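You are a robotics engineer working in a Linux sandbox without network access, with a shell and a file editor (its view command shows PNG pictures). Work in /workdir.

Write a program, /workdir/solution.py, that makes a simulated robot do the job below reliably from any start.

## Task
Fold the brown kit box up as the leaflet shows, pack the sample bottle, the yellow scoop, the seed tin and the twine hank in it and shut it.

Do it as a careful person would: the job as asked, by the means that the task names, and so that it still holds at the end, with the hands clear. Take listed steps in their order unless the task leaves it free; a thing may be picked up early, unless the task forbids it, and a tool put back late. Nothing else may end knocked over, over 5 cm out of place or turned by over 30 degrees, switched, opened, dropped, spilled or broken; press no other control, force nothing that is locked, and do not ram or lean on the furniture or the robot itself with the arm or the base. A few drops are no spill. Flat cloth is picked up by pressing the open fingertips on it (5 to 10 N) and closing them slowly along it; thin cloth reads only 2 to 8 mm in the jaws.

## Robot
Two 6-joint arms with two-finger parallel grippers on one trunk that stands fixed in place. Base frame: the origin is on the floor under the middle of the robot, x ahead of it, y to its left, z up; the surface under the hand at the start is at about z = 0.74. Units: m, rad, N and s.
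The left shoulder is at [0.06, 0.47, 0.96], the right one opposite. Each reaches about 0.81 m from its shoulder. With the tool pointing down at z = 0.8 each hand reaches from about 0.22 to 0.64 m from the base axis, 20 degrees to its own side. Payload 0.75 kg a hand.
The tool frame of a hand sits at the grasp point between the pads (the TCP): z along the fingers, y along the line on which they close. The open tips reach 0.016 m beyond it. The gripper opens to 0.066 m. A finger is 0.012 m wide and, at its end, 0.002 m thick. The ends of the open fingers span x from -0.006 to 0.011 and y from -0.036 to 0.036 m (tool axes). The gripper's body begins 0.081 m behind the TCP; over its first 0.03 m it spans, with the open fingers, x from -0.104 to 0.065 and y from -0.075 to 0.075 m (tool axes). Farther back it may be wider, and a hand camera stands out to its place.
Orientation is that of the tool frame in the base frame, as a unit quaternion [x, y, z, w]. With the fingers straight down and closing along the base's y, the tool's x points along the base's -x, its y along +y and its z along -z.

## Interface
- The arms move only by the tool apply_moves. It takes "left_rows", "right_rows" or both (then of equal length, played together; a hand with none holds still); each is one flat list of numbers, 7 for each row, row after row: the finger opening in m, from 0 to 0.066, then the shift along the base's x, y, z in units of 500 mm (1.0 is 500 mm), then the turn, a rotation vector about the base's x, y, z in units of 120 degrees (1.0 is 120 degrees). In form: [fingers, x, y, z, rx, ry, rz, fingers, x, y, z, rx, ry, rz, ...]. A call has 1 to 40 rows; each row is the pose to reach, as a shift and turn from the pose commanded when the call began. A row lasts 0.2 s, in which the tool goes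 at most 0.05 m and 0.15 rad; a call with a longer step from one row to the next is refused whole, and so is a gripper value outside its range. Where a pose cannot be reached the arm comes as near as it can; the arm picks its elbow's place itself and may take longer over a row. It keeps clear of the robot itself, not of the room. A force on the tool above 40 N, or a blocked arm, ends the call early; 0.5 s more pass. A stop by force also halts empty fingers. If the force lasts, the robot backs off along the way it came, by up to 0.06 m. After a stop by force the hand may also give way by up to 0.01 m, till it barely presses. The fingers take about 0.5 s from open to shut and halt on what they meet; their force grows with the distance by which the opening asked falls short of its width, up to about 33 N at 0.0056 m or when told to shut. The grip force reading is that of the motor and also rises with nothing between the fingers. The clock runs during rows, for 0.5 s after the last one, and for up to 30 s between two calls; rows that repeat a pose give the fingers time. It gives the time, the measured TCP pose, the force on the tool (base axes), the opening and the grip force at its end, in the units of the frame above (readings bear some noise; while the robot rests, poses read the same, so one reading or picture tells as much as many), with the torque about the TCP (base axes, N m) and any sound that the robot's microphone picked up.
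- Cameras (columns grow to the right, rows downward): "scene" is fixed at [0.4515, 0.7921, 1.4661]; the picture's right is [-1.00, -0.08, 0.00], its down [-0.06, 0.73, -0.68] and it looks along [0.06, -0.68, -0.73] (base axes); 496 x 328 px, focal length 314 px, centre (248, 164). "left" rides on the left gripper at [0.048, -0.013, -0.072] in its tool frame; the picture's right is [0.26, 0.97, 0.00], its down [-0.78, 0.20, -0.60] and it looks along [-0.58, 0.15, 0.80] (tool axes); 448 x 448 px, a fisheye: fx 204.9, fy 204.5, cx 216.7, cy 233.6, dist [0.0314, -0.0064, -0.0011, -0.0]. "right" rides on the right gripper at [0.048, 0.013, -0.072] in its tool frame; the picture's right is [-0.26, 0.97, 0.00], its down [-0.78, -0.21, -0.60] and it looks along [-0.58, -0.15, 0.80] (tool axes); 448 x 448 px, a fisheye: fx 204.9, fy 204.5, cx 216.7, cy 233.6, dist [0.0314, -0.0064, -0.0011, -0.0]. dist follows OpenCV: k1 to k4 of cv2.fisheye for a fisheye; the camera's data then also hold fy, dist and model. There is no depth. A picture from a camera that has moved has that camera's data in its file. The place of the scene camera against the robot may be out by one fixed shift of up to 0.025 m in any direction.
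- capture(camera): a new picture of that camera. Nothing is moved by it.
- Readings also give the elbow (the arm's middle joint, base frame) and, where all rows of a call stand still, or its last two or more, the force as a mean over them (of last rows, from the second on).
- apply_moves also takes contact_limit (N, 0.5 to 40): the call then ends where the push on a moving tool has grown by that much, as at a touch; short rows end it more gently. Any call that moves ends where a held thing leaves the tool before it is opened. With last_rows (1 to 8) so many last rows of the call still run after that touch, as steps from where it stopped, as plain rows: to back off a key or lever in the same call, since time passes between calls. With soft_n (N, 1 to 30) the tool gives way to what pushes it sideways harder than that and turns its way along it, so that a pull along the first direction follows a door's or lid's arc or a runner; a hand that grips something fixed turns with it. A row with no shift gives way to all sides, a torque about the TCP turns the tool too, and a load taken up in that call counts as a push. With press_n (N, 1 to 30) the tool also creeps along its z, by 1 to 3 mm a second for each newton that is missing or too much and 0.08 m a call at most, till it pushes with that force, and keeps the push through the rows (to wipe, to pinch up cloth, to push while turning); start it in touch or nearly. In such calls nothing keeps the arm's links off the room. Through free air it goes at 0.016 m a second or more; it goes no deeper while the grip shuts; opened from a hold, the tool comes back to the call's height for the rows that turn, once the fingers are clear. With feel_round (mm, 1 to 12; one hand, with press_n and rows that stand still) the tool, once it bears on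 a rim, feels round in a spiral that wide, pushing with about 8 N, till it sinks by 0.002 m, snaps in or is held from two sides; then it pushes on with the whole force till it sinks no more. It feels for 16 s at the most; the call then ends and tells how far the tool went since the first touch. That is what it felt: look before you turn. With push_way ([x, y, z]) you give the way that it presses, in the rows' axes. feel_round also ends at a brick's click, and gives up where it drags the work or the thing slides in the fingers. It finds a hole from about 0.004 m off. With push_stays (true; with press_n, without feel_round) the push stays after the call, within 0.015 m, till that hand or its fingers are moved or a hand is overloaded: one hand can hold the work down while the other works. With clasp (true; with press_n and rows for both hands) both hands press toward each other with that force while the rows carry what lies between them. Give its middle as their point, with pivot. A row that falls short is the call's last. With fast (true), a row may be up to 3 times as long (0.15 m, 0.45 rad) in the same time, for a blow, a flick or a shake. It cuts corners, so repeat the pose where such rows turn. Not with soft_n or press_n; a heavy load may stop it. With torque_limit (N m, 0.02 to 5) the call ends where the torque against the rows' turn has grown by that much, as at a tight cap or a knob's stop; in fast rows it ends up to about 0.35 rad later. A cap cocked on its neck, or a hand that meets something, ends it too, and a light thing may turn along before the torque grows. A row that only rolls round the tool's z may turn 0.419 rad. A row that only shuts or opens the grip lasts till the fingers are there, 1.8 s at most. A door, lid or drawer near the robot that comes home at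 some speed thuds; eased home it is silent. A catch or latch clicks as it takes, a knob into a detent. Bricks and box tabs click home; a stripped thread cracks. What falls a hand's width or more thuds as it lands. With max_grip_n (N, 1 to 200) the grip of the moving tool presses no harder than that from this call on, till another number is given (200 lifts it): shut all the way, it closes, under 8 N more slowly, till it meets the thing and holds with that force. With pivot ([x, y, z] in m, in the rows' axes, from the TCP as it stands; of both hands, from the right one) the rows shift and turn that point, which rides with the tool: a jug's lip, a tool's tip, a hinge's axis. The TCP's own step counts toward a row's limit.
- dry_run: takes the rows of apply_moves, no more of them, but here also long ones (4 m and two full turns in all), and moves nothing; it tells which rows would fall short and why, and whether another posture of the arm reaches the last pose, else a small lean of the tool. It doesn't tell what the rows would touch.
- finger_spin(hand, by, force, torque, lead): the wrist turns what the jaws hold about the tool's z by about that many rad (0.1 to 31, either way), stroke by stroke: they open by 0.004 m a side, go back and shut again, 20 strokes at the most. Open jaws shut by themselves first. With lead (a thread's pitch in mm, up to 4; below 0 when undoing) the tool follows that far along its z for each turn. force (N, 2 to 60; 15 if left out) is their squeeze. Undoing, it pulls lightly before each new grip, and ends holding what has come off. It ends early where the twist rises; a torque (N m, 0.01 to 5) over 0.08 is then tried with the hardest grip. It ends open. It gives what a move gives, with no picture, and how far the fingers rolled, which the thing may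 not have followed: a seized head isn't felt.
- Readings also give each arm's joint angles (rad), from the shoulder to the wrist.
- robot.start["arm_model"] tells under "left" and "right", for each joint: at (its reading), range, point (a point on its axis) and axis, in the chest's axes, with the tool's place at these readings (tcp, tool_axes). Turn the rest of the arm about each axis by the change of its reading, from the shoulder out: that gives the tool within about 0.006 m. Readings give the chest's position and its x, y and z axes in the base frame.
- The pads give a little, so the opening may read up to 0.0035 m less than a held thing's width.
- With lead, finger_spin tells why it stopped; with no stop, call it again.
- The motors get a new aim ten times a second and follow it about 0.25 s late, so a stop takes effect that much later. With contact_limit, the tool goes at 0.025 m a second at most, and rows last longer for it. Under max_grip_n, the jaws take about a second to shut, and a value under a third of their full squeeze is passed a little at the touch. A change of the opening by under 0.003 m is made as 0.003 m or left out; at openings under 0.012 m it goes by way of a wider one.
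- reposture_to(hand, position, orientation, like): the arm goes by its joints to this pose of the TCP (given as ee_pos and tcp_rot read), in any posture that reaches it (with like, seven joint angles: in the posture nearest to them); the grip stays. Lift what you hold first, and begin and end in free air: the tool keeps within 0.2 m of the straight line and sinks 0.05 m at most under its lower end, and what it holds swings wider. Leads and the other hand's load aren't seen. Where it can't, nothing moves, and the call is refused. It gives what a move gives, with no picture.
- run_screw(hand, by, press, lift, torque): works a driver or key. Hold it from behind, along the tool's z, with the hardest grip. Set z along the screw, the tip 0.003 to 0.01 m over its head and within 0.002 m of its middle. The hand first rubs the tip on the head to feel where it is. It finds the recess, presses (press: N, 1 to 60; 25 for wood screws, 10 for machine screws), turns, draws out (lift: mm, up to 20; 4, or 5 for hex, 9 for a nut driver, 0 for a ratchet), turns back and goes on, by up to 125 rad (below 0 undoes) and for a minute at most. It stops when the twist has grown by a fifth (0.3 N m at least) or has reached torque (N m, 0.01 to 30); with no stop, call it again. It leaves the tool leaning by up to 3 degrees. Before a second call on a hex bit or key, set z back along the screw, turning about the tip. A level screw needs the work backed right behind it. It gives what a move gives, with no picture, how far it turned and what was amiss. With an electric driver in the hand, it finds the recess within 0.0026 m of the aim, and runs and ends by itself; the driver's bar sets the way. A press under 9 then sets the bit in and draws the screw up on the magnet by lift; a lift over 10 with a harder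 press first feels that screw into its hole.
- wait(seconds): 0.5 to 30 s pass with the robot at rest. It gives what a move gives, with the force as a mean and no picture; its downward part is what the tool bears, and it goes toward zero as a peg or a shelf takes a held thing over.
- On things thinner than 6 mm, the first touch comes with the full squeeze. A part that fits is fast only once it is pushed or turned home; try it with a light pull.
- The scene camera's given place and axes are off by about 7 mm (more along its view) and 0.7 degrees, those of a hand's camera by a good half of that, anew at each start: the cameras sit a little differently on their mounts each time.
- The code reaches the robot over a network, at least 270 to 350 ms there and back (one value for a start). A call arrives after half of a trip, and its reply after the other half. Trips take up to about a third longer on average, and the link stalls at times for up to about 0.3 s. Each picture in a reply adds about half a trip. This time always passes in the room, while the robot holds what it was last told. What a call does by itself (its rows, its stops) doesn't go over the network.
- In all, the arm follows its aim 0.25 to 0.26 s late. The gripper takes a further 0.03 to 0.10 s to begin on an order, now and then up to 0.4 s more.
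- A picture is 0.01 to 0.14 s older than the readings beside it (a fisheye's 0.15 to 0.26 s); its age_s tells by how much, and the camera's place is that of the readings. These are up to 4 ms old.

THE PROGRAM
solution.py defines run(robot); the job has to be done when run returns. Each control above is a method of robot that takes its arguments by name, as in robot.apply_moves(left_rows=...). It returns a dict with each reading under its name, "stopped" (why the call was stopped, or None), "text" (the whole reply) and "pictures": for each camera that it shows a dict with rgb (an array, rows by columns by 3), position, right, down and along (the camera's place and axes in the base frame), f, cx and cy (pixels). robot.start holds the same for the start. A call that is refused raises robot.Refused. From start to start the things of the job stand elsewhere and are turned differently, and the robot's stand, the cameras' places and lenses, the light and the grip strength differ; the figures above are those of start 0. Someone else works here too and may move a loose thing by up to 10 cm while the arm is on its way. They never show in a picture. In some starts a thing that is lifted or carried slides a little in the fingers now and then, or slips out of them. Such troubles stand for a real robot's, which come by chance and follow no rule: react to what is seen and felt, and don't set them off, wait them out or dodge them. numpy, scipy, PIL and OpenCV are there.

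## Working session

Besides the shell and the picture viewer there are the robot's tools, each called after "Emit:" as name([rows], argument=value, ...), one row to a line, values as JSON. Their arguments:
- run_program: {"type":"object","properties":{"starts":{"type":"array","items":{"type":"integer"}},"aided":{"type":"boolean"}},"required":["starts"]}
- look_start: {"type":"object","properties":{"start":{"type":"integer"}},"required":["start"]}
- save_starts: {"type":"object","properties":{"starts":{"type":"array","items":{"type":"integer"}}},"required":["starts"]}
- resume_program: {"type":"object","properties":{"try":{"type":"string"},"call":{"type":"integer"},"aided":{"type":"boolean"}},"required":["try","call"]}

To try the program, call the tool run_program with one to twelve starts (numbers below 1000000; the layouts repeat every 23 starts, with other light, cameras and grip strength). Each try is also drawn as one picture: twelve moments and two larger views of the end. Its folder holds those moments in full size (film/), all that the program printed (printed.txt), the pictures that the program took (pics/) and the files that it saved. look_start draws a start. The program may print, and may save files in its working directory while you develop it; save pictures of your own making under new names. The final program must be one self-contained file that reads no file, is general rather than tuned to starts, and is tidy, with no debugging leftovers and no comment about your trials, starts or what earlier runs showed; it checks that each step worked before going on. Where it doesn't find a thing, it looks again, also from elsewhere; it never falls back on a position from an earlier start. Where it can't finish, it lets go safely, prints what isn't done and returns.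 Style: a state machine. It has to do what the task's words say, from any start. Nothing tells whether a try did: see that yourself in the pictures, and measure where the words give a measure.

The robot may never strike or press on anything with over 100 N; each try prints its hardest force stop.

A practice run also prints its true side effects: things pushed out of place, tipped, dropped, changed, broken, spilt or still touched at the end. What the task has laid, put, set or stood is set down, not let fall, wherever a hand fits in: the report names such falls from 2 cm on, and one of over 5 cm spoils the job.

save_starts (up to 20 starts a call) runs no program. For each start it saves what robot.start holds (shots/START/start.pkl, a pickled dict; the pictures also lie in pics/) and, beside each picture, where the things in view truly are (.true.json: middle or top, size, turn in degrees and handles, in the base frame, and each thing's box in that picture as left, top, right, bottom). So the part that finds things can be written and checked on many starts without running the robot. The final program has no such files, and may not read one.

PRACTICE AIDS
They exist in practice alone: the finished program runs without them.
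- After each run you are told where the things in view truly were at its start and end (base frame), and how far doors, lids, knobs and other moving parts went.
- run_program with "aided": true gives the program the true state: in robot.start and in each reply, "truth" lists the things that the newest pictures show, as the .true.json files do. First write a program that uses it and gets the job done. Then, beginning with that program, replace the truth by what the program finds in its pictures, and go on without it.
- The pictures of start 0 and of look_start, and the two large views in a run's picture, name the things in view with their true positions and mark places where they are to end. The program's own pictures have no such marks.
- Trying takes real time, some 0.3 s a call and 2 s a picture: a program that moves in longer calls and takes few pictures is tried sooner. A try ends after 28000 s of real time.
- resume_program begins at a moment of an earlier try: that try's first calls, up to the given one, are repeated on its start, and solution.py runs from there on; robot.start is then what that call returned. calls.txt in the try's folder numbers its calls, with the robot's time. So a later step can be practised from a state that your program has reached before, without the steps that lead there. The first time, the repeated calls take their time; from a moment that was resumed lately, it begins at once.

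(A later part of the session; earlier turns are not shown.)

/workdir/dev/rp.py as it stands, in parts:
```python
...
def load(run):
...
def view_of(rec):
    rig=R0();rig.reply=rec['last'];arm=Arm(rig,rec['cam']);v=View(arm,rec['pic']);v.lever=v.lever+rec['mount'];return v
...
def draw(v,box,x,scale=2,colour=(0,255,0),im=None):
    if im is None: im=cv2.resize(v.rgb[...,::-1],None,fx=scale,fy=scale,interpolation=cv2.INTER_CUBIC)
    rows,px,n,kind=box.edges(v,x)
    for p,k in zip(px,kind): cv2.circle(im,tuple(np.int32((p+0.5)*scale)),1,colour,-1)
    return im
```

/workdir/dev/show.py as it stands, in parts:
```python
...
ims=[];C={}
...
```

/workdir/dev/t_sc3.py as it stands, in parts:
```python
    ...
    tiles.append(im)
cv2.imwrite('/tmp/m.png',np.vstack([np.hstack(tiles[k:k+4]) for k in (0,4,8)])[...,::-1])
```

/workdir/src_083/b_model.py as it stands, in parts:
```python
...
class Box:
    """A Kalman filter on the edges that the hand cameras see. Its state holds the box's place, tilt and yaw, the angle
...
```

```bash
cd /workdir; cat src/b_model.py
```

```text
# ------------------------------------------------------------------------------------------------ pictures
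BLANK = (195, 175, 140)  # a colour between the table's and the board's, for what a picture does not show
# The outlines of the left hand's open fingers as its camera sees them, in the plane of their tips.
FINGERS = np.array([[[1.4, -59.8, 16], [9.8, -33, 16], [-0.4, -33, 16], [-36.4, -46.1, 16]],
                    [[1.7, 68.9, 16], [9.8, 33, 16], [-0.4, 33, 16], [-32.1, 53.8, 16]]])


def sample(image, pixels, order=1, outside=0):
    return map_coordinates(image, [pixels[..., 1], pixels[..., 0]], order=order, cval=outside)


class View:
    """A picture of a hand's fisheye camera, with the joints that its arm read and its place on the tool."""

    def __init__(self, arm, picture):
        self.arm, self.lens, self.rgb = arm, picture, picture['rgb']
        self.q = arm.read_joints()
        p, R = arm.forward(self.q)
        self.lever = R.T @ (np.array(picture['position']) * 1000 - p)
        self.axes = R.T @ np.array([picture['right'], picture['down'], picture['along']]).T
        smooth = cv2.GaussianBlur(self.rgb.astype(np.float32), (0, 0), 0.7)
        self.warm = np.log((smooth[..., 0] + 25) / (smooth[..., 2] + 25))
        self.light = np.log(smooth.sum(2) + 60)
        smooth = cv2.GaussianBlur(smooth, (0, 0), 1)
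        total, red, gripper = smooth.sum(2), np.log((smooth[..., 0] + 10) / (smooth[..., 1] + 10)), np.s_[300:400, 70:380]
        dark = total < np.clip(0.48 * np.percentile(total, 75), 130, 240)
        dark &= red < np.median(red[gripper][total[gripper] <= np.percentile(total[gripper], 30)]) + 0.1
        dark = cv2.dilate(cv2.morphologyEx(np.uint8(dark), cv2.MORPH_OPEN, np.ones((8, 8))), np.ones((6, 6)))
        parts = cv2.connectedComponents(np.pad(dark, 1, constant_values=1))[1]
        self.hidden = np.uint8(parts[1:-1, 1:-1] == parts[0, 0])  # the fingers, and the rim of the lens
        self.fingers = FINGERS * [1, -arm.side, 1]
        self.fingers[..., 1] -= np.sign(self.fingers[..., 1]) * (OPEN - arm.gap) / 2

    @cached_property
    def without_fingers(self):
        near = cv2.circle(np.ones_like(self.hidden), (round(self.lens['cx']), round(self.lens['cy'])), 205, 0, -1)
        for outer, a, b, inner in self.project(self.fingers, (self.lever, self.axes)):
            cv2.fillConvexPoly(near, np.int32([a + unit(outer - a) * 400, a, b, b + unit(inner - b) * 400]), 1)
        return np.where((self.hidden & cv2.dilate(near, np.ones((15, 15))))[..., None], np.uint8(BLANK), self.rgb)

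    def project(self, points, camera):
        local = (points - camera[0]) @ camera[1]
        off = np.hypot(local[..., 0], local[..., 1])
        angle, k, lens = np.arctan2(off, local[..., 2]), self.lens['dist'], self.lens
        scale = angle * np.polyval([*k[::-1], 1], angle * angle) / np.maximum(off, 1e-9)
        return local[..., :2] * scale[..., None] * [lens['f'], lens['fy']] + [lens['cx'], lens['cy']]

    def normals(self, points, along, outward, camera):
        """Where points of edges show, and the edges' outward normals in the picture."""
        pixels = self.project(points, camera)
        normals = unit(self.project(points + along * 0.5, camera) - pixels)[:, ::-1] * [1, -1]
        facing = (normals * (self.project(points + outward * 0.5, camera) - pixels)).sum(1)
        return pixels, normals * np.sign(facing)[:, None]

    def mount_error(self):
        """How far the camera sits off its given place, in the tool's axes, from where the open fingertips show."""
        edges = []
        for c in self.fingers:
            for a, b, places in ((c[1], c[0], np.arange(1.5, 12)), (c[1], c[2], np.arange(2, 8.5, 0.6)),
                                 (c[2], c[3], np.arange(2, 14, 1.2))):
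                along = unit(b - a)
                out = cross(along, UP) * np.sign(cross(along, UP) @ (a - c.mean(0)))
                edges += [(a + along * t, along, out) for t in places]
        points, along, out = np.array(edges).transpose(1, 0, 2)
        camera = self.lever, self.axes
        normals = self.normals(points, along, out, camera)[1]
        total = self.rgb.astype(float).sum(2)
        light, total = gaussian_filter(np.log(total + 30), 0.6), gaussian_filter(total, 0.5)
        grid = np.arange(-9, 9.1)
        errors = np.stack(np.meshgrid(grid, grid, grid * 1.6), -1).reshape(-1, 3) @ camera[1].T
        pixels = self.project(points - errors[:, None], camera)
        contrast = sum((sample(light, pixels + d * normals) - sample(light, pixels - d * normals)).clip(-0.5, 0.7)
                       for d in (1, 2.5))
        error, across = errors[contrast.mean(1).argmax()], np.arange(-3, 3.01, 0.25)
        for _ in range(3):
            pixels = self.project(points - error, camera)
            profile = sample(total, pixels[:, None] + normals[:, None] * across[:, None])
            rise = np.gradient(profile, axis=1).clip(0) ** 2 + 1e-9
            seen = pixels + normals * (rise @ across / rise.sum(1))[:, None]
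            error = least_squares(lambda e: ((self.project(points - e, camera) - seen) * normals).sum(1), error,
                                  loss='cauchy', f_scale=0.5).x
        return error


# ------------------------------------------------------------------------------------------------ the box
# Drawn flat about the middle of its base: x toward its right side, y toward the lid.
Panel = namedtuple('Panel', 'parent hinge out corners')
THICK = 3.0
AGAINST_TABLE, AGAINST_CARD, SLOT, FLUTES = range(4)  # the kinds of edge that show in a picture


def blank_panels():
    def even(half):
        return half + [(-x, y) for x, y in half[::-1]]

    panels = {
        'base': Panel(None, (0, 0), (1, 0), even([(101.5, -66.5), (101.5, 66.5)])),
        'front': Panel('base', (0, -66.5), (0, -1), even([(102.8, -109.5), (102.8, -66.5)])),
        'top': Panel('front', (0, -109.5), (0, -1), even([(98.6, -116.5), (99, -109.5)])),
        'inner': Panel('top', (0, -116.5), (0, -1), even([(96.5, -156), (98.6, -116.5)])),
        'back': Panel('base', (0, 66.5), (0, 1), even([(102.5, 66.5), (102.5, 109.7)])),
        'lid': Panel('back', (0, 109.7), (0, 1), even([(96.6, 109.7), (96.6, 232.5)])),
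        'flap': Panel('lid', (0, 232.5), (0, 1), even([(90, 232.5), (79.5, 267.5)]))}
    for sign, hand in ((1, 'right'), (-1, 'left')):
        for name, parent, hinge, out, corners in (
                ('side', 'base', (101.5, 0), (1, 0), [(101.5, -63.3), (145, -63.3), (145, 63.3), (101.5, 63.3)]),
                ('front ear', f'{hand} side', (123, -63.3), (0, -1),
                 [(104.5, -117), (133, -117), (143, -98), (143, -63.3), (104.5, -63.3)]),
                ('back ear', f'{hand} side', (123, 63.3), (0, 1),
                 [(104.5, 63.3), (143, 63.3), (143, 95), (133, 112), (104.5, 112)]),
                ('wing', 'lid', (96.6, 185), (1, 0),
                 [(96.6, 113), (103, 116), (115, 128), (130.8, 155), (130.8, 214), (96.6, 226.5)])):
            panels[f'{hand} {name}'] = Panel(parent, (sign * hinge[0], hinge[1]), (sign * out[0], out[1]),
                                             [(sign * x, y) for x, y in corners][::sign])
    return panels


PANELS = blank_panels()
NUMBER = {name: k for k, name in enumerate(PANELS)}


def carried_by(name):
    """The numbers of a panel and of all that hang on it."""
    return [NUMBER[name]] + [k for child, panel in PANELS.items() if panel.parent == name for k in carried_by(child)]


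def blank_outline():
    """Each panel's bounding planes, points along its edges, and points on its face; a point is a row of panel
    number, place, direction of the edge and kind."""
    planes, edges, faces = [], [], []
    for k, (name, panel) in enumerate(PANELS.items()):
        corners, bounds = np.array(panel.corners, float), [(0, 0, 1, THICK), (0, 0, -1, 0)]
        for a, b in zip(corners, np.roll(corners, -1, 0)):
            length, d = np.linalg.norm(b - a), unit(b - a)
            bounds.append((d[1], -d[0], 0, d[1] * a[0] - d[0] * a[1]))
            fluted = abs(d[1]) > 0.85 and abs(a[0]) > (110 if ' ' in name else 102)
            for t in np.linspace(0, length, max(2, round(length / 4.5)) * 2 + 1)[1::2]:
                x, y = a + d * t
                on_tab = name == 'inner' and y < -155.9 and 36 < abs(x) < 76
                if 1.5 < t < length - 1.5 and (not on_tab or 42 < abs(x) < 70):
                    edges += [(k, x, y - 2.5 * on_tab, z, *d, 0, AGAINST_TABLE) for z in (0, THICK)]
                    edges += [(k, x, y, THICK / 2, *d, 0, FLUTES)] * int(fluted)
            for t in np.arange(9, length, 18):
                faces.append((k, *(a + d * t + np.array([-d[1], d[0]]) * (3 if name == 'top' else 7)), THICK))
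        planes.append(np.array(bounds, float))
    edges += [(0, sign * x, -59.35, THICK / 2, 1, 0, 0, SLOT) for sign in (1, -1) for x in np.arange(40, 72, 3.5)]
    return planes, np.array(edges), np.array(faces)


PLANES, EDGES, FACES = blank_outline()


class Shape:
    """The blank with its creases bent to given angles."""

    def __init__(self, angles):
        frames = {None: (np.eye(3), np.zeros(3))}
        for (name, panel), angle in zip(PANELS.items(), angles):
            (R, t), hinge = frames[panel.parent], np.array([*panel.hinge, THICK / 2])
            bend = turned(np.array([panel.out[1], -panel.out[0], 0]) * math.radians(angle))
            frames[name] = R @ bend, t + R @ (hinge - bend @ hinge)
        self.R, self.t = (np.array([frames[name][i] for name in PANELS]) for i in (0, 1))

    def directions(self, rows, vectors):
        return np.einsum('nij,nj->ni', self.R[rows[:, 0].astype(int)], vectors)

    def points(self, rows):
        return self.directions(rows, rows[:, 1:4]) + self.t[rows[:, 0].astype(int)]

    def cast(self, origin, rays):
        """How far each ray goes till it meets a panel, and which panel that is."""
        reach, met = np.full(len(rays), np.inf), np.full(len(rays), -1)
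        for k, planes in enumerate(PLANES):
            normals = planes[:, :3] @ self.R[k].T
            slope = normals @ rays.T
            slope[abs(slope) < 1e-9] = 1e-9
            t = (planes[:, 3] + normals @ (self.t[k] - origin))[:, None] / slope
            enter = np.where(slope < 0, t, -np.inf).max(0)
            hit = (enter < np.where(slope > 0, t, np.inf).min(0)) & (enter > 0) & (enter < reach)
            reach[hit], met[hit] = enter[hit], k
        return reach, met


class Box:
    """A Kalman filter on the edges that the hand cameras see. Its state holds the box's place, tilt and yaw, the angle
    of each crease, and for each arm the errors of its joints and a passing rest of error in the hand's place and turn."""
    CREASES = slice(6, 6 + len(PANELS))
    ARMS = {'left': np.arange(12) + CREASES.stop, 'right': np.arange(12, 24) + CREASES.stop}
    PASSING = np.array([1.7, 1.7, 1.5, 0.45, 0.45, 0.4])

    def __init__(self):
        self.x = np.r_[440, 260, TABLE, np.zeros(27 + len(PANELS))]
        self.P = np.diag(np.r_[15, 15, 0.2, 0.1, 0.1, 5, np.zeros(len(PANELS)),
                               [1.1, 0.6, 0.8, 2.5, 1.8, 1.8, *self.PASSING] * 2] ** 2)
        self.doubts = {}  # creases that have been worked since the last look, with the angles they may now have
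        self.seen_from, self.loose = {}, np.arange(len(PANELS)) > 0

    def __getitem__(self, name):
        return self.x[6 + NUMBER[name]]

    @property
    def centre(self):
        return complex(*self.x[:2])

    @property
    def yaw(self):
        return self.x[5]

    def direction(self, v):
        return about_z(math.radians(self.yaw)) @ np.r_[v, 0][:3]

    def world(self, point):
        return np.r_[self.x[:2], TABLE] + self.direction(point)

    def local(self, point):
        return about_z(-math.radians(self.yaw)) @ (point - np.r_[self.x[:2], TABLE])

    def rim(self):
        """Points all round the panels, in the box's own axes."""
        return Shape(self.x[self.CREASES]).points(EDGES[::10])

    def assume(self, index, value, spread):
        self.x[index], self.P[index, :], self.P[:, index] = value, 0, 0
        self.P[index, index] = np.square(spread)

    def loosen(self, index, spread):
        index = np.arange(len(self.x))[index]
        self.P[index, index] += np.square(spread)

    def doubt(self, name, low, high):
        """A crease may now lie anywhere in this range; for the inner wall, its own and the wall top's together."""
        angles = np.arange(low, high + 2, 3.5)
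        if name != 'inner':
            self.doubts[name] = [{name: a} for a in angles]
            return
        lead = (self['top'] - self['inner']) / 2
        self.doubts[name] = [{'top': a / 2 + lead, 'inner': a / 2 - lead} for a in angles]

    def lock(self, angles, spread=0.5):
        """These creases are held by other panels from now on."""
        for name, angle in angles.items():
            self.assume(6 + NUMBER[name], angle, spread)
            self.loose[NUMBER[name]] = False

    def moved(self, centre, yaw, spread):
        self.x[[0, 1, 5]] = centre.real, centre.imag, yaw
        self.loosen([0, 1, 5], [spread, spread, spread / 2])

    def errors(self, arm, x):
        own = x[self.ARMS[arm.name]]
        return np.radians(own[:6]), own[6:9], turned(np.radians(own[9:]))

    def eye(self, view, x):
        """The camera's place and axes in the base frame."""
        error, shift, twist = self.errors(view.arm, x)
        p, R = view.arm.forward(view.q + error)
        return p + shift + twist @ R @ view.lever, twist @ R @ view.axes

    def camera(self, view, x):
        """The camera's place and axes in the box's frame."""
        R = turned(np.radians([x[3], x[4], 0])) @ about_z(math.radians(x[5]))
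        place, axes = self.eye(view, x)
        return R.T @ (place - x[:3]), R.T @ axes

    def edges(self, view, x):
        """The points of the outline that should show: their rows, pixels, normals and what lies behind them."""
        shape, camera = Shape(x[self.CREASES]), self.camera(view, x)
        points = shape.points(EDGES)
        clear = sample(view.hidden, view.project(points, camera), 0, 1) == 0
        rows, points = EDGES[clear], points[clear]
        ray, along = points - camera[0], shape.directions(rows, rows[:, 4:7])
        distance, side = np.linalg.norm(ray, axis=1), unit(np.cross(ray, along))
        reach, met = (a.reshape(2, -1) for a in shape.cast(camera[0], unit(np.r_[ray - side * 0.4, ray + side * 0.4])))
        near, far, flip = reach.min(0), reach.max(0), reach[0] > reach[1]
        side[flip] *= -1
        seen = (np.where(flip, met[1], met[0]) == rows[:, 0]) & (abs(near - distance) < 3)
        beyond = shape.cast(camera[0], unit(ray + side * (1 + distance[:, None] * 0.022)))[0]
        facing = -(shape.directions(rows, np.cross(rows[:, 4:7], UP)) * ray).sum(1) / distance
        kind = np.select([(rows[:, 7] == SLOT) & (near > distance - 5),
                          (rows[:, 7] == FLUTES) & seen & (facing > np.maximum(0.4, distance / 210)), rows[:, 7] > 0,
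                          seen & np.isinf(far) & np.isinf(beyond), seen & np.isfinite(far) & (far > distance + 7)],
                         [SLOT, FLUTES, -1, AGAINST_TABLE, AGAINST_CARD], -1)
        ok = (kind >= 0) & (ray @ camera[1][:, 2] > 0.3 * distance) & (abs((ray * along).sum(1)) < 0.97 * distance)
        return rows[ok], *view.normals(points[ok], along[ok], side[ok], camera), kind[ok]

    @staticmethod
    def response(view, pixels, normals, kind, reach):
        """How much each place along the normals looks like the edge sought, from 0 to 1."""
        across = np.arange(-reach - 3, reach + 3.01, 0.5)
        line, along = pixels[:, None] + normals[:, None] * across[:, None], normals[:, None, ::-1] * [1, -1]
        warm, light = (sum(sample(image, line + along * d) for d in (-1.5, 0, 1.5)) / 3
                       for image in (view.warm, view.light))
        dark_line = np.minimum(light[:, :-12], light[:, 12:]) - light[:, 6:-6]
        strength = np.choose(kind[:, None], [(warm[:, 4:-8] - warm[:, 8:-4]) / 0.12,
                                             abs(light[:, 4:-8] - light[:, 8:-4]) / 0.2, dark_line / 0.25, 0]).clip(0)
        cut = kind == FLUTES
        run = np.array([sample(view.light, line[cut] + along[cut] * d) for d in np.arange(-6, 6.1, 1.5)])
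        ripple = abs(run[:-2] + run[2:] - 2 * run[1:-1]).mean(0)
        strength[cut] = (gaussian_filter(ripple, (0, 3))[:, 6:-6] - 0.015).clip(0) / 0.05
        return across[6:-6], np.where(sample(view.hidden, line[:, 6:-6], 0, 1) > 0, 0, strength / (1 + strength))

    def evidence(self, views, x, reach):
        """Grows with each edge that shows where this state puts it, and falls with each that does not."""
        total = 0
        for view in views:
            _, pixels, normals, kind = self.edges(view, x)
            if len(kind):
                found = self.response(view, pixels, normals, kind, reach)[1].max(1).clip(0, 0.55)
                total += (found - np.choose(kind, [0.28, 0.2, 0.2, 0.2])).sum()
        return total

    def matches(self, view, x, reach, skip):
        rows, pixels, normals, kind = self.edges(view, x)
        across, strength = self.response(view, pixels, normals, kind, reach)
        j = (strength * (1 - 0.3 * (across / reach) ** 2))[:, 1:-1].argmax(1) + 1
        before, best, after = (strength[np.arange(len(j)), j + d] for d in (-1, 0, 1))
        fine = np.clip(0.5 * (before - after) / np.minimum(before - 2 * best + after, -1e-9), -1, 1)
        weight = np.choose(kind, [1, 0.5, 1, 0.6]) * np.minimum(1, best * 2) * (best > 0.2) * ~np.isin(rows[:, 0], skip)
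        return rows, pixels + normals * (across[j] + 0.5 * fine)[:, None], normals, weight, kind

    def update(self, views, reaches, skip=(), start=None):
        """Pulls the model's edges onto the pictures'; tells how many points fit, and what share of the sure ones."""
        x, prior = (self.x if start is None else start).copy(), np.linalg.inv(self.P + 1e-6 * np.eye(len(self.x)))
        for reach in reaches:
            found = [self.matches(view, x, reach, skip) for view in views]

            def misses(state):
                shape = Shape(state[self.CREASES])
                return np.concatenate([((view.project(shape.points(rows), self.camera(view, state)) - seen)
                                        * normals).sum(1) for view, (rows, seen, normals, *_) in zip(views, found)])

            miss, step = misses(x), np.zeros(len(x))
            J = np.zeros((len(miss), len(x)))
            for i in np.concatenate([np.arange(self.CREASES.stop)] + [self.ARMS[view.arm.name] for view in views]):
                J[:, i] = (misses(x + 0.01 * (np.arange(len(x)) == i)) - miss) / 0.01
            weight, kind = (np.concatenate([own[i] for own in found]) for i in (3, 4))
            for scale in np.repeat(np.maximum([reach / 2, reach / 4, reach / 7], [0.8, 0.6, 0.5]), 3):
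                w = weight / (1 + ((miss + J @ step) / scale) ** 2) / max(scale, 1) ** 2
                information = prior + J.T @ (J * w[:, None])
                step = np.linalg.solve(information, prior @ (self.x - x) - J.T @ (w * miss))
            x += step
        self.x, self.P = x, np.linalg.inv(information)
        fits, sure = (abs(miss + J @ step) < 1.2) & (weight > 0), kind != AGAINST_CARD
        return int(fits.sum()), (fits[sure].sum() + 3) / (sure.sum() + 5)

    def places_like(self, view, reach, turn, step):
        """The few places and yaws, within reach and turn of the present one, where the box best covers card colour."""
        inside = Shape(self.x[self.CREASES]).points(FACES)
        plan = np.zeros((140, 140), np.uint8)
        for k, panel in enumerate(PANELS.values()):
            corners = Shape(self.x[self.CREASES]).points(np.array([(k, *c, 0) for c in panel.corners]))
            cv2.fillConvexPoly(plan, np.int32(np.round(corners[:, :2] / 5 + 70)), 1)
        ring = np.argwhere(cv2.dilate(plan, np.ones((7, 7))) > cv2.dilate(plan, np.ones((3, 3))))[::7, ::-1]
        points = np.r_[inside, np.c_[(ring - 70) * 5, np.zeros(len(ring))]]
        vote = np.r_[np.ones(len(inside)), -np.ones(len(ring))]
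        warm = view.warm[view.hidden == 0]
        card = np.clip((view.warm - np.clip(np.percentile(warm, 3), -0.2, 0.3) - 0.3) / 0.12, -1, 1) * (view.hidden == 0)
        grid = np.arange(-reach, reach + 1, step)
        centres, scores = (self.centre + grid + 1j * grid[:, None]).ravel(), []
        yaws = self.yaw + np.arange(-turn, turn + 0.1, step / 2.5)
        for yaw in yaws:
            flat = centres[:, None] + spin(yaw) * (points[:, 0] + 1j * points[:, 1])
            world = np.stack([flat.real, flat.imag, np.broadcast_to(points[:, 2] + TABLE, flat.shape)], -1)
            scores.append(sample(card, view.project(world, self.eye(view, self.x)), 0) @ vote)
        scores, best = np.array(scores), []
        for _ in range(3):
            i, j = np.unravel_index(scores.argmax(), scores.shape)
            best.append((centres[j], yaws[i]))
            scores[np.ix_(abs(wrap(yaws - yaws[i])) < step * 2, abs(centres - centres[j]) < step * 4)] = -np.inf
        return best

    def likely(self, views, choices, count):
        """The states in which the best few, unlike choices for some creases are taken."""
        states = np.tile(self.x, (len(choices), 1))
        for state, choice in zip(states, choices):
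            state[[6 + NUMBER[name] for name in choice]] = list(choice.values())
        scores = [self.evidence(views, state, 3) - 0.01 * abs(state - self.x).sum() for state in states]
        best = []
        for state in states[np.argsort(scores)[::-1]]:
            if all(abs(state - other).max() > 8 for other in best):
                best.append(state)
        return best[:count]

    def fit(self, views):
        """Fits the panels that were left alone, then tries the doubted creases through their ranges and fits all."""
        if not self.doubts:
            quality = self.update(views, (14, 9, 6, 4, 2.5, 2))
            return [(self.evidence(views, self.x, 1.5), *quality, self.x, self.P)]
        first, *others = self.doubts.values()
        doubted = {name: value for choices in self.doubts.values() for name, value in choices[len(choices) // 2].items()}
        for name, value in doubted.items():
            self.assume(6 + NUMBER[name], value, 8)
        x, P, results = self.x.copy(), self.P.copy(), []
        self.update(views, (14, 8, 4), [k for name in doubted for k in carried_by(name)])
        for self.x in self.likely(views, first, 3):
            for choices in others:
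                self.x = self.likely(views, choices, 1)[0]
            start, self.P = self.x, P
            self.x = np.r_[x[:6], start[self.CREASES], x[self.CREASES.stop:]]
            quality = self.update(views, (7, 5, 4, 3, 2.5, 2), start=start)
            results.append((self.evidence(views, self.x, 1.5), *quality, self.x, self.P))
        return results

    def drift(self, views, rocking):
        """What may have changed unnoticed since the last look."""
        self.loosen([0, 1, 5], [2, 2, 1])
        self.assume([2, 3, 4], [TABLE, 0, 0], [4, 3, 3] if rocking else [0.3, 0.2, 0.2])
        self.loosen(self.CREASES, self.loose * np.where(abs(self.x[self.CREASES]) > 3, 2, 0.3))
        for view in views:
            joints, passing = np.split(self.ARMS[view.arm.name], 2)
            stays = np.ones(len(self.x))
            stays[passing] = left = math.exp(-0.15 - 2 * abs(view.q - self.seen_from.get(view.arm, view.q)).max())
            self.x, self.P = self.x * stays, self.P * np.outer(stays, stays)
            self.loosen(passing, self.PASSING * math.sqrt(1 - left ** 2))
            self.loosen(joints, 0.04)
            self.seen_from[view.arm] = view.q

    def observe(self, views, search, rocking=False):
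        """Brings the state up to date. Where the edges don't fit, the box is looked for within the search's reach."""
        self.drift(views, rocking)
        x, P, results = self.x, self.P, []

        def attempt(place):
            self.x, self.P = x.copy(), P.copy()
            if place:
                self.moved(*place, 5)
            results.extend(self.fit(views))
            results.sort(key=lambda result: -result[0])
            self.x, self.P = x, P
            return results[0][1] >= 25 and results[0][2] > 0.7

        if not attempt(None):
            any(attempt(place) for place in self.places_like(views[0], *search))
        _, count, share, x, P = results[0]
        if count < 12 or share < 0.5:
            raise Lost('the box does not show where it should')
        self.x, self.P, self.doubts = x, P, {}
```

```bash
cd /workdir/dev; cat show.py; cat > t_a.py <<'E'
from rp import *
L=load('084_start60');box=Box();ims=[]
for i in (42,43,44,45,46,57):
    v=view_of(L[i]);im=draw(v,box,L[i]['x'],1.2);cv2.putText(im,str(i),(5,20),0,0.7,(0,0,255),2);ims.append(im)
cv2.imwrite('/tmp/m.png',np.vstack([np.hstack(ims[:3]),np.hstack(ims[3:])]))
E
python t_a.py
```

```text
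# show.py run:i ... : pictures with the tracker's state (red) and the truth (green)
from rp import *
ims=[];C={}
for a in sys.argv[1:]:
    run,i=a.split(':');L=C.setdefault(run,None) or load(run);C[run]=L;rec=L[int(i)];v=view_of(rec);b=Box();x=rec['x'] if rec.get('x') is not None else [r for r in L[:int(i)] if 'x' in r][-1]['x']
    im=draw(v,b,x,1.5,(0,0,255));xt=x.copy()
    for k,t in rec['ang'].items(): xt[6+NUMBER[k]]=t
    im=draw(v,b,xt,1.5,(0,255,0),im);cv2.putText(im,a[4:]+' '+rec['tag'],(5,20),0,0.6,(255,255,255),2);ims.append(im[40:560,60:620])
while len(ims)%2: ims.append(ims[0]*0)
cv2.imwrite('/workdir/v/a.png',np.vstack([np.hstack(ims[i:i+2]) for i in range(0,len(ims),2)]))
```

View /tmp/m.png

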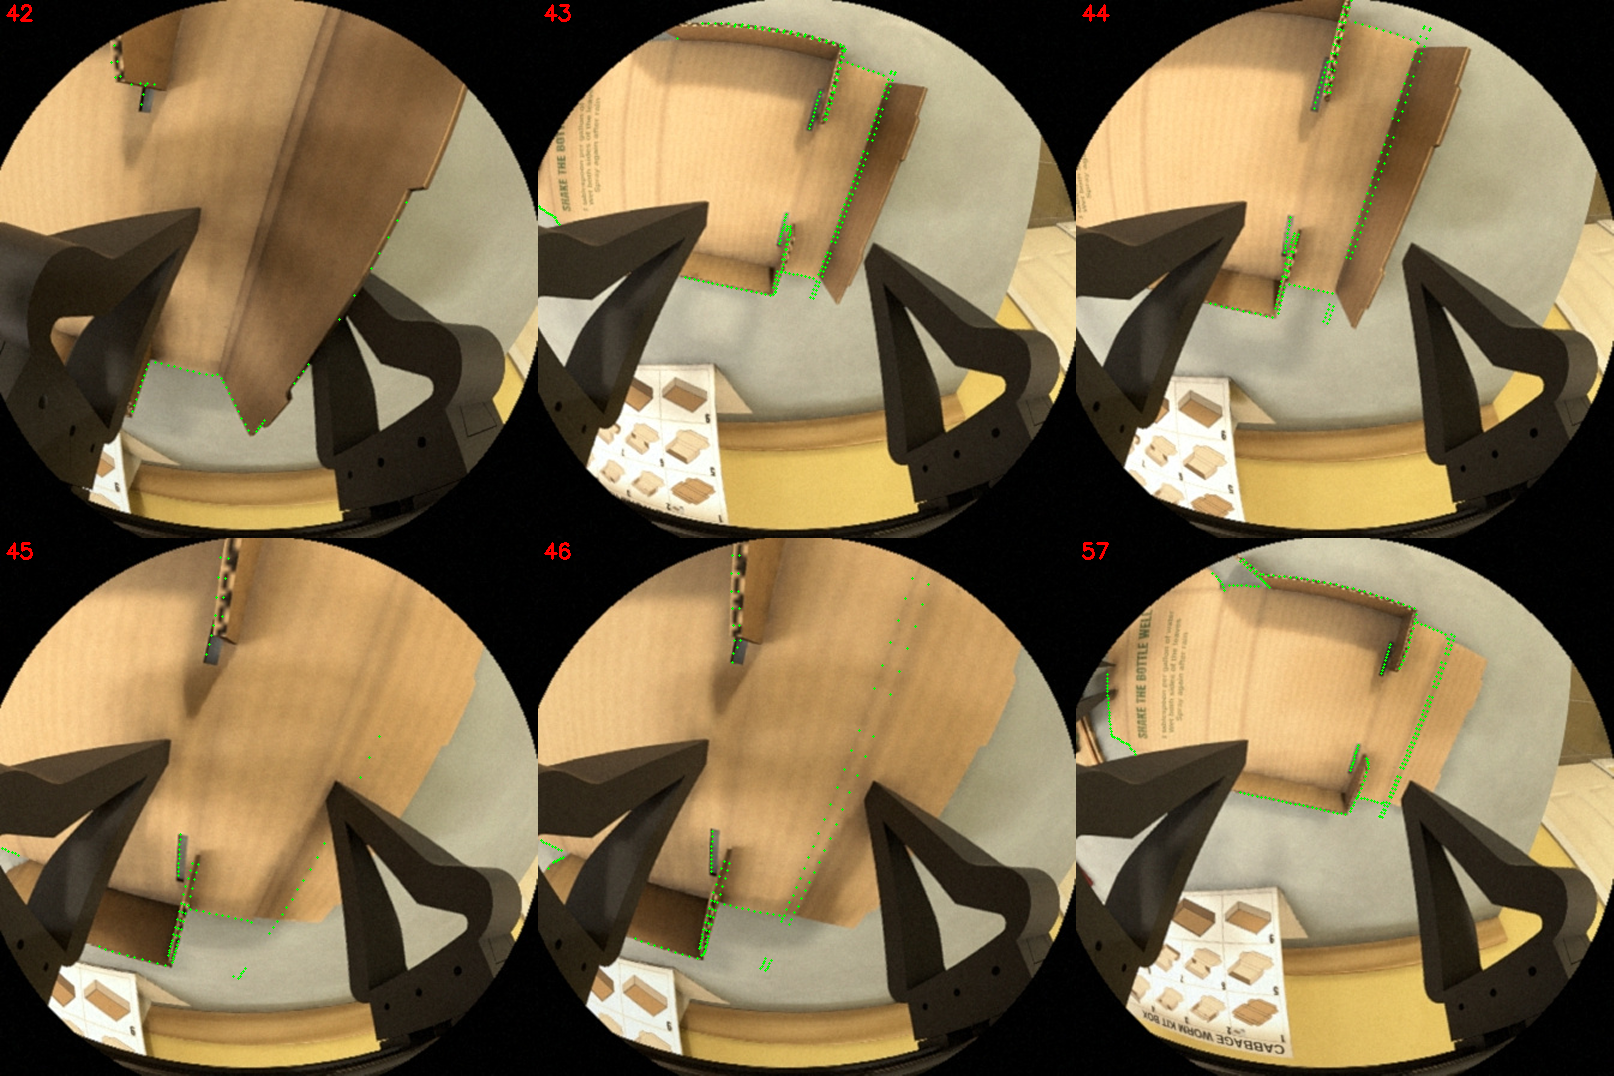

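```bash
cd /workdir; cat src/c_cell.py; grep -h "^curl" runs/07[3-9]_*/out.txt runs/08*/out.txt | grep -v TROUBLE | sed 's/curl inner c[0-9]* t[0-9+]* //' | tr '\n' ';'; ls dev
```

```text
# ------------------------------------------------------------------------------------------------ the work place
NEARBY, AROUND, ANYWHERE = (24, 10, 4), (130, 50, 10), (182, 180, 14)  # searches for the box: reach, turn and step
INNER, MIDDLE, OUTER = -1, 0, 1

# Where on the box the right hand holds it down, its least lean and longest reach, and where the box then lies.
Hold = namedtuple('Hold', 'spot tilt reach centre yaw')
BY_FLAP, BY_RIDGE = Hold((0, 250, 3), 38, 712, 440 + 345j, 156), Hold((30, -63, 46), 44, 692, 380 + 205j, -16)


class Section:
    """The upright plane across a crease, in which the jaws close: u runs outward from the crease, and z up. The
    camera's side of the hand faces one way or the other along the crease; a tilt leans the hand's top inward."""

    def __init__(self, at, out, facing, centre, yaw):
        self.at, self.local_out, self.facing = at, out, facing
        self.place(centre, yaw)

    def place(self, centre, yaw):
        origin, out = centre + spin(yaw) * complex(*self.at), spin(yaw) * complex(*self.local_out)
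        self.origin, self.out = np.array([origin.real, origin.imag, TABLE]), np.array([out.real, out.imag, 0])
        self.along = cross(UP, self.out) * self.facing

    def follow(self, box):
        self.place(box.centre, box.yaw)

    def aim(self, point, tilt, gap, tip=INNER, grip=None, down=0, inward=0, rows=1, bear=None):
        """Puts a fingertip on the point (u, z) when the jaws are `gap` apart, and pushes with it, or with the point
        `bear` between the two tips."""
        R = tool_axes(self.along, self.out * sin(tilt) - UP * cos(tilt))
        on, through = (TIPS + [0, self.facing * side * gap / 2, 0] for side in (tip, tip if bear is None else bear))
        return aim_at(self.origin + self.out * point[0] + UP * point[1], R, on, gap if grip is None else grip, rows,
                      -UP * down - self.out * inward, through)

    def tips(self, arm):
        """Where the inner and the outer fingertip are."""
        return [np.array([(p - self.origin) @ self.out, p[2] - self.origin[2]]) for p in arm.fingertips()[::self.facing]]

    def tilt(self, arm):
        z = arm.pose()[1][:, 2]
        return bearing((-z[2], z @ self.out))


class Cell(Rig):
    """The robot together with what it knows of the things before it."""

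    def __init__(self, robot):
        super().__init__(robot)
        self.box, self.board, self.mounts = Box(), None, {}

    def view(self, arm):
        view = View(arm, self.robot.capture(camera=arm.name)['pictures'][arm.name])
        if arm not in self.mounts:
            self.mounts[arm] = view.mount_error()
        view.lever = view.lever + self.mounts[arm]
        return view

    def look(self, *arms, search=NEARBY, rocking=False):
        self.box.observe([self.view(arm) for arm in arms], search, rocking)
        for arm in arms:
            arm.correct(*self.box.errors(arm, self.box.x))

    def headroom(self):
        """The height at which a hand passes over the box."""
        return TABLE + max(85, self.box.rim()[:, 2].max() + 38)

    def clear_height(self, arm):
        """The same, but lower for a hand that is on the near side of the lid."""
        behind = self.box.local(arm.aim.p)[1] > 60 and arm is self.left
        return self.headroom() if behind else TABLE + 95

    def off_board(self, points):
        """How far points lie outside the goods board; under 0 on it."""
        local = (points - self.board.centre) / spin(self.board.yaw)
        return np.maximum(abs(local.real) - 125, abs(local.imag) - 95)

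    def section(self, at, out, path):
        """The section of a crease, facing the way in which the left hand best follows a path on it."""
        return self.left.easiest([Section(at, out, facing, self.box.centre, self.box.yaw) for facing in (1, -1)], path)

    def approach(self, arm, aim):
        """Goes to an aim that is worked out from the box's place, looks, and goes again if the box is elsewhere."""
        for _ in range(3):
            arm.travel(aim(), self.headroom())
            self.look(arm)
            if np.linalg.norm(aim().p - arm.aim.p) < 20:
                return
        raise Trouble('the box does not stay where it is')

    def lookout(self, arm, centre):
        """A pose high up, from which a hand's camera has a good view of a place."""
        way = centre - complex(*arm.shoulder[:2])
        spot = complex(*arm.shoulder[:2]) + way / abs(way) * np.clip(abs(way) - 40, 300, 480)
        height = max(930, self.headroom() if arm is self.left else 0)
        return Aim(np.array([spot.real, spot.imag, height]), about_z(np.angle(way)) @ DOWNWARD, OPEN)

    def overlook(self, arm, centre):
        aim = self.lookout(arm, centre)
        arm.travel(aim, aim.p[2])

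    def take_over(self, arm):
        """Gets the other hand out of the way, if it is near the middle."""
        other = self.left if arm is self.right else self.right
        if other.aim.p[1] * -other.side < 290:
            self.park(other)

    def survey(self):
        """Finds the box from high above: about where it was, or else anywhere on the left hand's side of the table."""
        box, was = self.box, self.box.centre
        middle = was + spin(box.yaw) * 40j
        for spot, centre, search in ((middle, was, AROUND), (middle - 50 + 80j, was, ANYWHERE),
                                     (400 + 360j, 400 + 400j, ANYWHERE), (450 + 200j, 450 + 160j, ANYWHERE)):
            self.overlook(self.left, spot)
            box.moved(centre, box.yaw, 8)
            with suppress(Lost):
                return self.look(self.left, search=search)
            box.loosen(box.CREASES, 8 * box.loose * (box.x[box.CREASES] > 10))
        box.moved(was, box.yaw, 0)
        raise Lost('the box is not to be found')

    def park(self, arm):
        self.rise(arm)
        arm.reposture(Aim(np.array([330, -310 * arm.side, max(970, self.headroom() + 20)]), DOWNWARD))

    def rise(self, arm):
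        """Lets go and lifts a hand clear; a slanting hand rights itself on the way as far as it has to."""
        if arm is self.right:
            self.pin = None
        p, R = arm.aim.p, arm.aim.R
        upright = turned(cross(R[:, 2], -UP) * 0.3) @ R
        back = unit((arm.shoulder - p) * [1, 1, 0])
        for way in ([Aim(p, R, min(OPEN, arm.gap + 22), 4), Aim(np.r_[p[:2], max(p[2], self.headroom())], R)],
                    [Aim(p + UP * 15, R, min(OPEN, arm.gap + 22), 3),
                     Aim(np.r_[(p + back * 40)[:2], max(p[2], self.headroom())], upright)]):
            if arm.margin(way) > -0.06:
                with suppress(Trouble):
                    return arm.go(*way, HOLD, speed=16, grip_n=FULL_GRIP)
        arm.reposture(self.lookout(arm, complex(*p[:2])))

    # The right hand holds the card down, leaning toward its shoulder for reach.
    def slanted(self, point, tilt, down=0, up=0, rows=1):
        away = unit((point - self.right.shoulder) * [1, 1, 0])
        R = tool_axes(-away * cos(tilt) - UP * sin(tilt), away * sin(tilt) - UP * cos(tilt))
        return aim_at(point + UP * up, R, TIPS + [5.1, 0, 0], 30, rows, -UP * down)

    def hold_down(self, hold):
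        right, box, spot = self.right, self.box, hold.spot
        if self.pin and np.linalg.norm(self.pin.p - self.slanted(box.world(spot), hold.tilt).p) < 30:
            return
        self.let_go()
        self.bring(*self.station(hold))
        self.take_over(right)
        if right not in self.mounts:
            right.go(Aim(grip=OPEN))
            self.view(right)
        tilt = max(range(hold.tilt, 47, 2), key=lambda t: min(0.065, right.margin([self.slanted(box.world(spot), t)])))
        right.reposture(self.slanted(box.world(spot), tilt, up=70))
        right.go(self.slanted(box.world(spot), tilt, up=40), HOLD)
        self.look(right)
        point = box.world(spot)
        pin = self.slanted(point, tilt, down=19, rows=4)
        right.go(self.slanted(point, tilt, up=40), self.slanted(point, tilt), pin, Aim(rows=3), speed=12)
        self.pin = pin
        if np.linalg.norm(right.pose()[0] - pin.p) > 16:
            self.let_go()
            raise Trouble('the right hand missed the card')

    def let_go(self):
        if self.pin:
            self.right.go(self.pin._replace(load=np.zeros(6)))
            self.park(self.right)

    # Moving the box to where the hands can work on it.
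    def has_room(self, centres, yaws):
        rim = self.box.rim()[::2]
        points = centres[:, None] + spin(yaws)[:, None] * (rim[:, 0] + 1j * rim[:, 1])
        return ((points.real.max(1) < 660) & (points.real.min(1) > 200) & (points.imag.min(1) > 20)
                & (self.off_board(points).min(1) > 14))

    def drag(self, to):
        """Slides the flat blank under two fingertips."""
        left, box = self.left, self.box
        cut = self.section((0, 0), (1, 0), lambda cut: [cut.aim((0, 3), 0, 40, MIDDLE)])

        def touch(z, **how):
            cut.follow(box)
            return cut.aim((0, z), 0, 40, MIDDLE, **how)

        self.approach(left, lambda: touch(45))
        press, way = touch(3, down=8, rows=2), np.array([(to - box.centre).real, (to - box.centre).imag, 0])
        left.go(touch(15), touch(3), press, press._replace(p=press.p + way + unit(way) * 8), HOLD, speed=16)
        left.go(Aim(press.p + way, press.R, rows=2), Aim(press.p + way + UP * 70, press.R, OPEN), HOLD)
        box.moved(to, box.yaw, 8)
        self.look(left)

    def sweep(self, to, yaw):
        """The places by which the box slides and turns to a new one, keeping off the board and the far side."""
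        box, rim = self.box, self.box.rim()
        rim = rim[:, 0] + 1j * rim[:, 1]
        start, end = box.centre + spin(box.yaw) * 50j, to + spin(yaw) * 50j
        places = []
        for f in np.linspace(0, 1, max(3, int(abs(yaw - box.yaw) / 10), int(abs(to - box.centre) / 25)) + 1):
            turn = box.yaw + (yaw - box.yaw) * f
            centre = start + (end - start) * f - spin(turn) * 50j
            if 0 < f < 1:
                centre -= max(0, (centre + spin(turn) * rim).real.max() - 660)
                while self.off_board(centre + spin(turn) * rim).min() < 14:
                    centre += 5j
            places.append((centre, turn))
        return places

    def plan_carry(self, to, yaw):
        """The side wall to take the box by, as a function that gives the hand's aims, and the places on the way."""
        places, plans = self.sweep(to, yaw), []
        deep = 20 if self.box.loose[NUMBER['front']] else 28
        for name, facing, lean in product(SIDES, (1, -1), (0.7, 0.2)):
            def hold(place, up, gap, rows=1, panel=PANELS[name], facing=facing, angle=self.box[name], lean=lean):
                cut = Section((panel.hinge[0], 25), panel.out, facing, *place)
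                return cut.aim(heading(angle) * (deep + up) + [0, 1.5], (angle - 90) * lean, gap, MIDDLE, rows=rows)
            if self.box[name] > 60:
                path = [hold(places[0], 42, 0), *(hold(place, 0, 0) for place in places), hold(places[-1], 42, 0)]
                if min(aim.p[0] for aim in path) > 280 and self.left.margin(path) > 0.08:
                    rolls = [self.left.joints_for(aim)[5] for aim in (path[0], path[-1])]
                    plans.append((max(np.abs(rolls)) + 0.3 * abs(rolls[0] - self.left.q[5]) - lean, hold))
        return (min(plans, key=lambda plan: plan[0])[1], places) if plans else None

    def carry(self, hold, places):
        left, box = self.left, self.box
        self.approach(left, lambda: hold((box.centre, box.yaw), 42, 36))
        here = box.centre, box.yaw
        if abs(box.centre - places[0][0]) > 30:
            raise Trouble('the box has been moved')
        left.go(hold(here, 0, 36), hold(here, 0, 0, 3), HOLD, speed=12)
        if not 0.5 < left.gap < 6:
            for name in SIDES:
                box.doubt(name, box[name] - 20, box[name] + 20)
            raise Trouble('the side wall is not in the jaws')
        box.moved(*places[-1], 6)
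        left.go(hold(here, 0, 0, 2), *(hold(place, 0, 0) for place in places[1:]), Aim(rows=1),
                hold(places[-1], 0, 36, 3), hold(places[-1], 42, 36), HOLD, speed=22)
        self.look(left)

    def bring(self, to, yaw):
        """Slides the box to a place, turning it by way of another where the wrist cannot do it at once."""
        box = self.box
        for _ in range(4):
            turn = wrap(yaw - box.yaw)
            if abs(turn) < 6 and abs(box.centre - to) < 14:
                return
            self.let_go()
            turns = turn, turn - math.copysign(360, turn)
            stages = [(to, t) for t in turns] + [(complex(x, y), t / 2) for t in turns
                                                 for x in (440, 400, 480) for y in (360, 320, 400)]
            plan = next(filter(None, (self.plan_carry(centre, box.yaw + t) for centre, t in stages)), None)
            if plan is None:
                break
            self.carry(*plan)
        raise Trouble('the box cannot be brought into place')

    def station(self, hold):
        """The free place nearest to a hold's own at which the right hand reaches its spot."""
        x, y, turn = (a.ravel() for a in np.meshgrid(np.arange(-30, 61, 10), np.arange(-20, 91, 5), np.arange(-15, 16, 5)))
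        centres, yaws = hold.centre + x + 1j * y, hold.yaw + turn
        reach = abs(centres + spin(yaws) * complex(*hold.spot[:2]) - complex(*self.right.shoulder[:2]))
        cost = np.hypot(x, y) + 2 * abs(turn) + 4 * (reach - hold.reach).clip(0) + 1e3 * ~self.has_room(centres, yaws)
        return centres[cost.argmin()], yaws[cost.argmin()]
T=42(-5) I=20(+4) ;T=54(-19) ;T=44 I=17 ;T=53 ;T=45(-9) I=15(+8) ;T=43(-5) I=19(+4) ;T=38 I=23 ;T=7(+25) I=56(-27) ;T=14(+10) I=45(-15) ;T=55(-21) ;T=46(+5) ;T=15(+12) I=47(-14) ;T=45(+4) I=14(-7) ;T=42(-6) I=20 ;T=45(-6) ;T=62(-20) I=34(+23) ls=90 ;T=64(-24) I=29(+27) ls=89 ;T=72(-20) ls=88 ;T=61 I=33 ;T=68(-10) ;T=60 I=31 ;T=67(-8) ;T=51(+4) I=30(-4) ;T=60 I=33 ;T=54(+5) I=29(-5) ;T=56(+4) I=32(-4) ;T=54 I=32 ;T=60 I=27 ;T=60 I=27 ;T=61 I=24 ;T=68(-13) ;T=59(+4) I=32 ;T=65(-16) ;T=64(-15) ;T=61 I=25 ;T=63(-12) ;T=49(+6) I=33(-7) ;T=48(+9) I=33(-10) ;T=50(+5) I=30(-5) ;T=62 I=31 ;T=63 I=25 ;T=69 ;T=59 I=25(+4) ;T=63 I=25 ;T=58 I=30 ;T=62 I=19 ;T=72(+9) ;T=62 I=24 ;bites.py
e1.py
e2.py
e3.py
e4.py
e5.py
e6.py
e7.py
e8.py
e9.py
ed.py
exp.py
f1.py
f2.py
f3.py
f4.py
f5.py
fake.py
fing.py
fit1.py
fit2.py
fit3.py
fit4.py
g1.py
g2.py
g3.py
g4.py
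g5.py
g6.py
g7.py
g8.py
g9.py
gd0.py
gd1.py
gd2.py
gd3.py
gd4.py
gd5.py
gd6.py
gd7.py
gd8.py
gd9.py
glance.txt
h1.py
h2.py
h3.py
h4.py
h5.py
he.py
he2.py
id1.py
id2.py
id3.py
lay.py
lib0.py
lib1.py
lib2.py
lib3.py
lib4.py
lid1.py
mkres.py
par.sh
pc.py
q2.py
replay.py
replay_old.py
resid.py
rp.py
s_front.py
s_goods.py
s_id.py
s_lim.py
s_mix.py
s_res.py
seat.txt
show.py
smoke.py
st1.py
t1.py
t_a.py
t_h2.py
t_h3.py
t_h4.py
t_h5.py
t_hank.py
t_lid1.py
t_lid2.py
t_mask.py
t_mask2.py
t_mask3.py
t_mask4.py
t_mv.py
t_s50.py
t_sc.py
t_sc2.py
t_sc3.py
t_sc4.py
t_sc5.py
t_sc6.py
t_split.py
t_split2.py
t_split3.py
t_split4.py
trk.py
vis0.py
x1.py
x2.py
```

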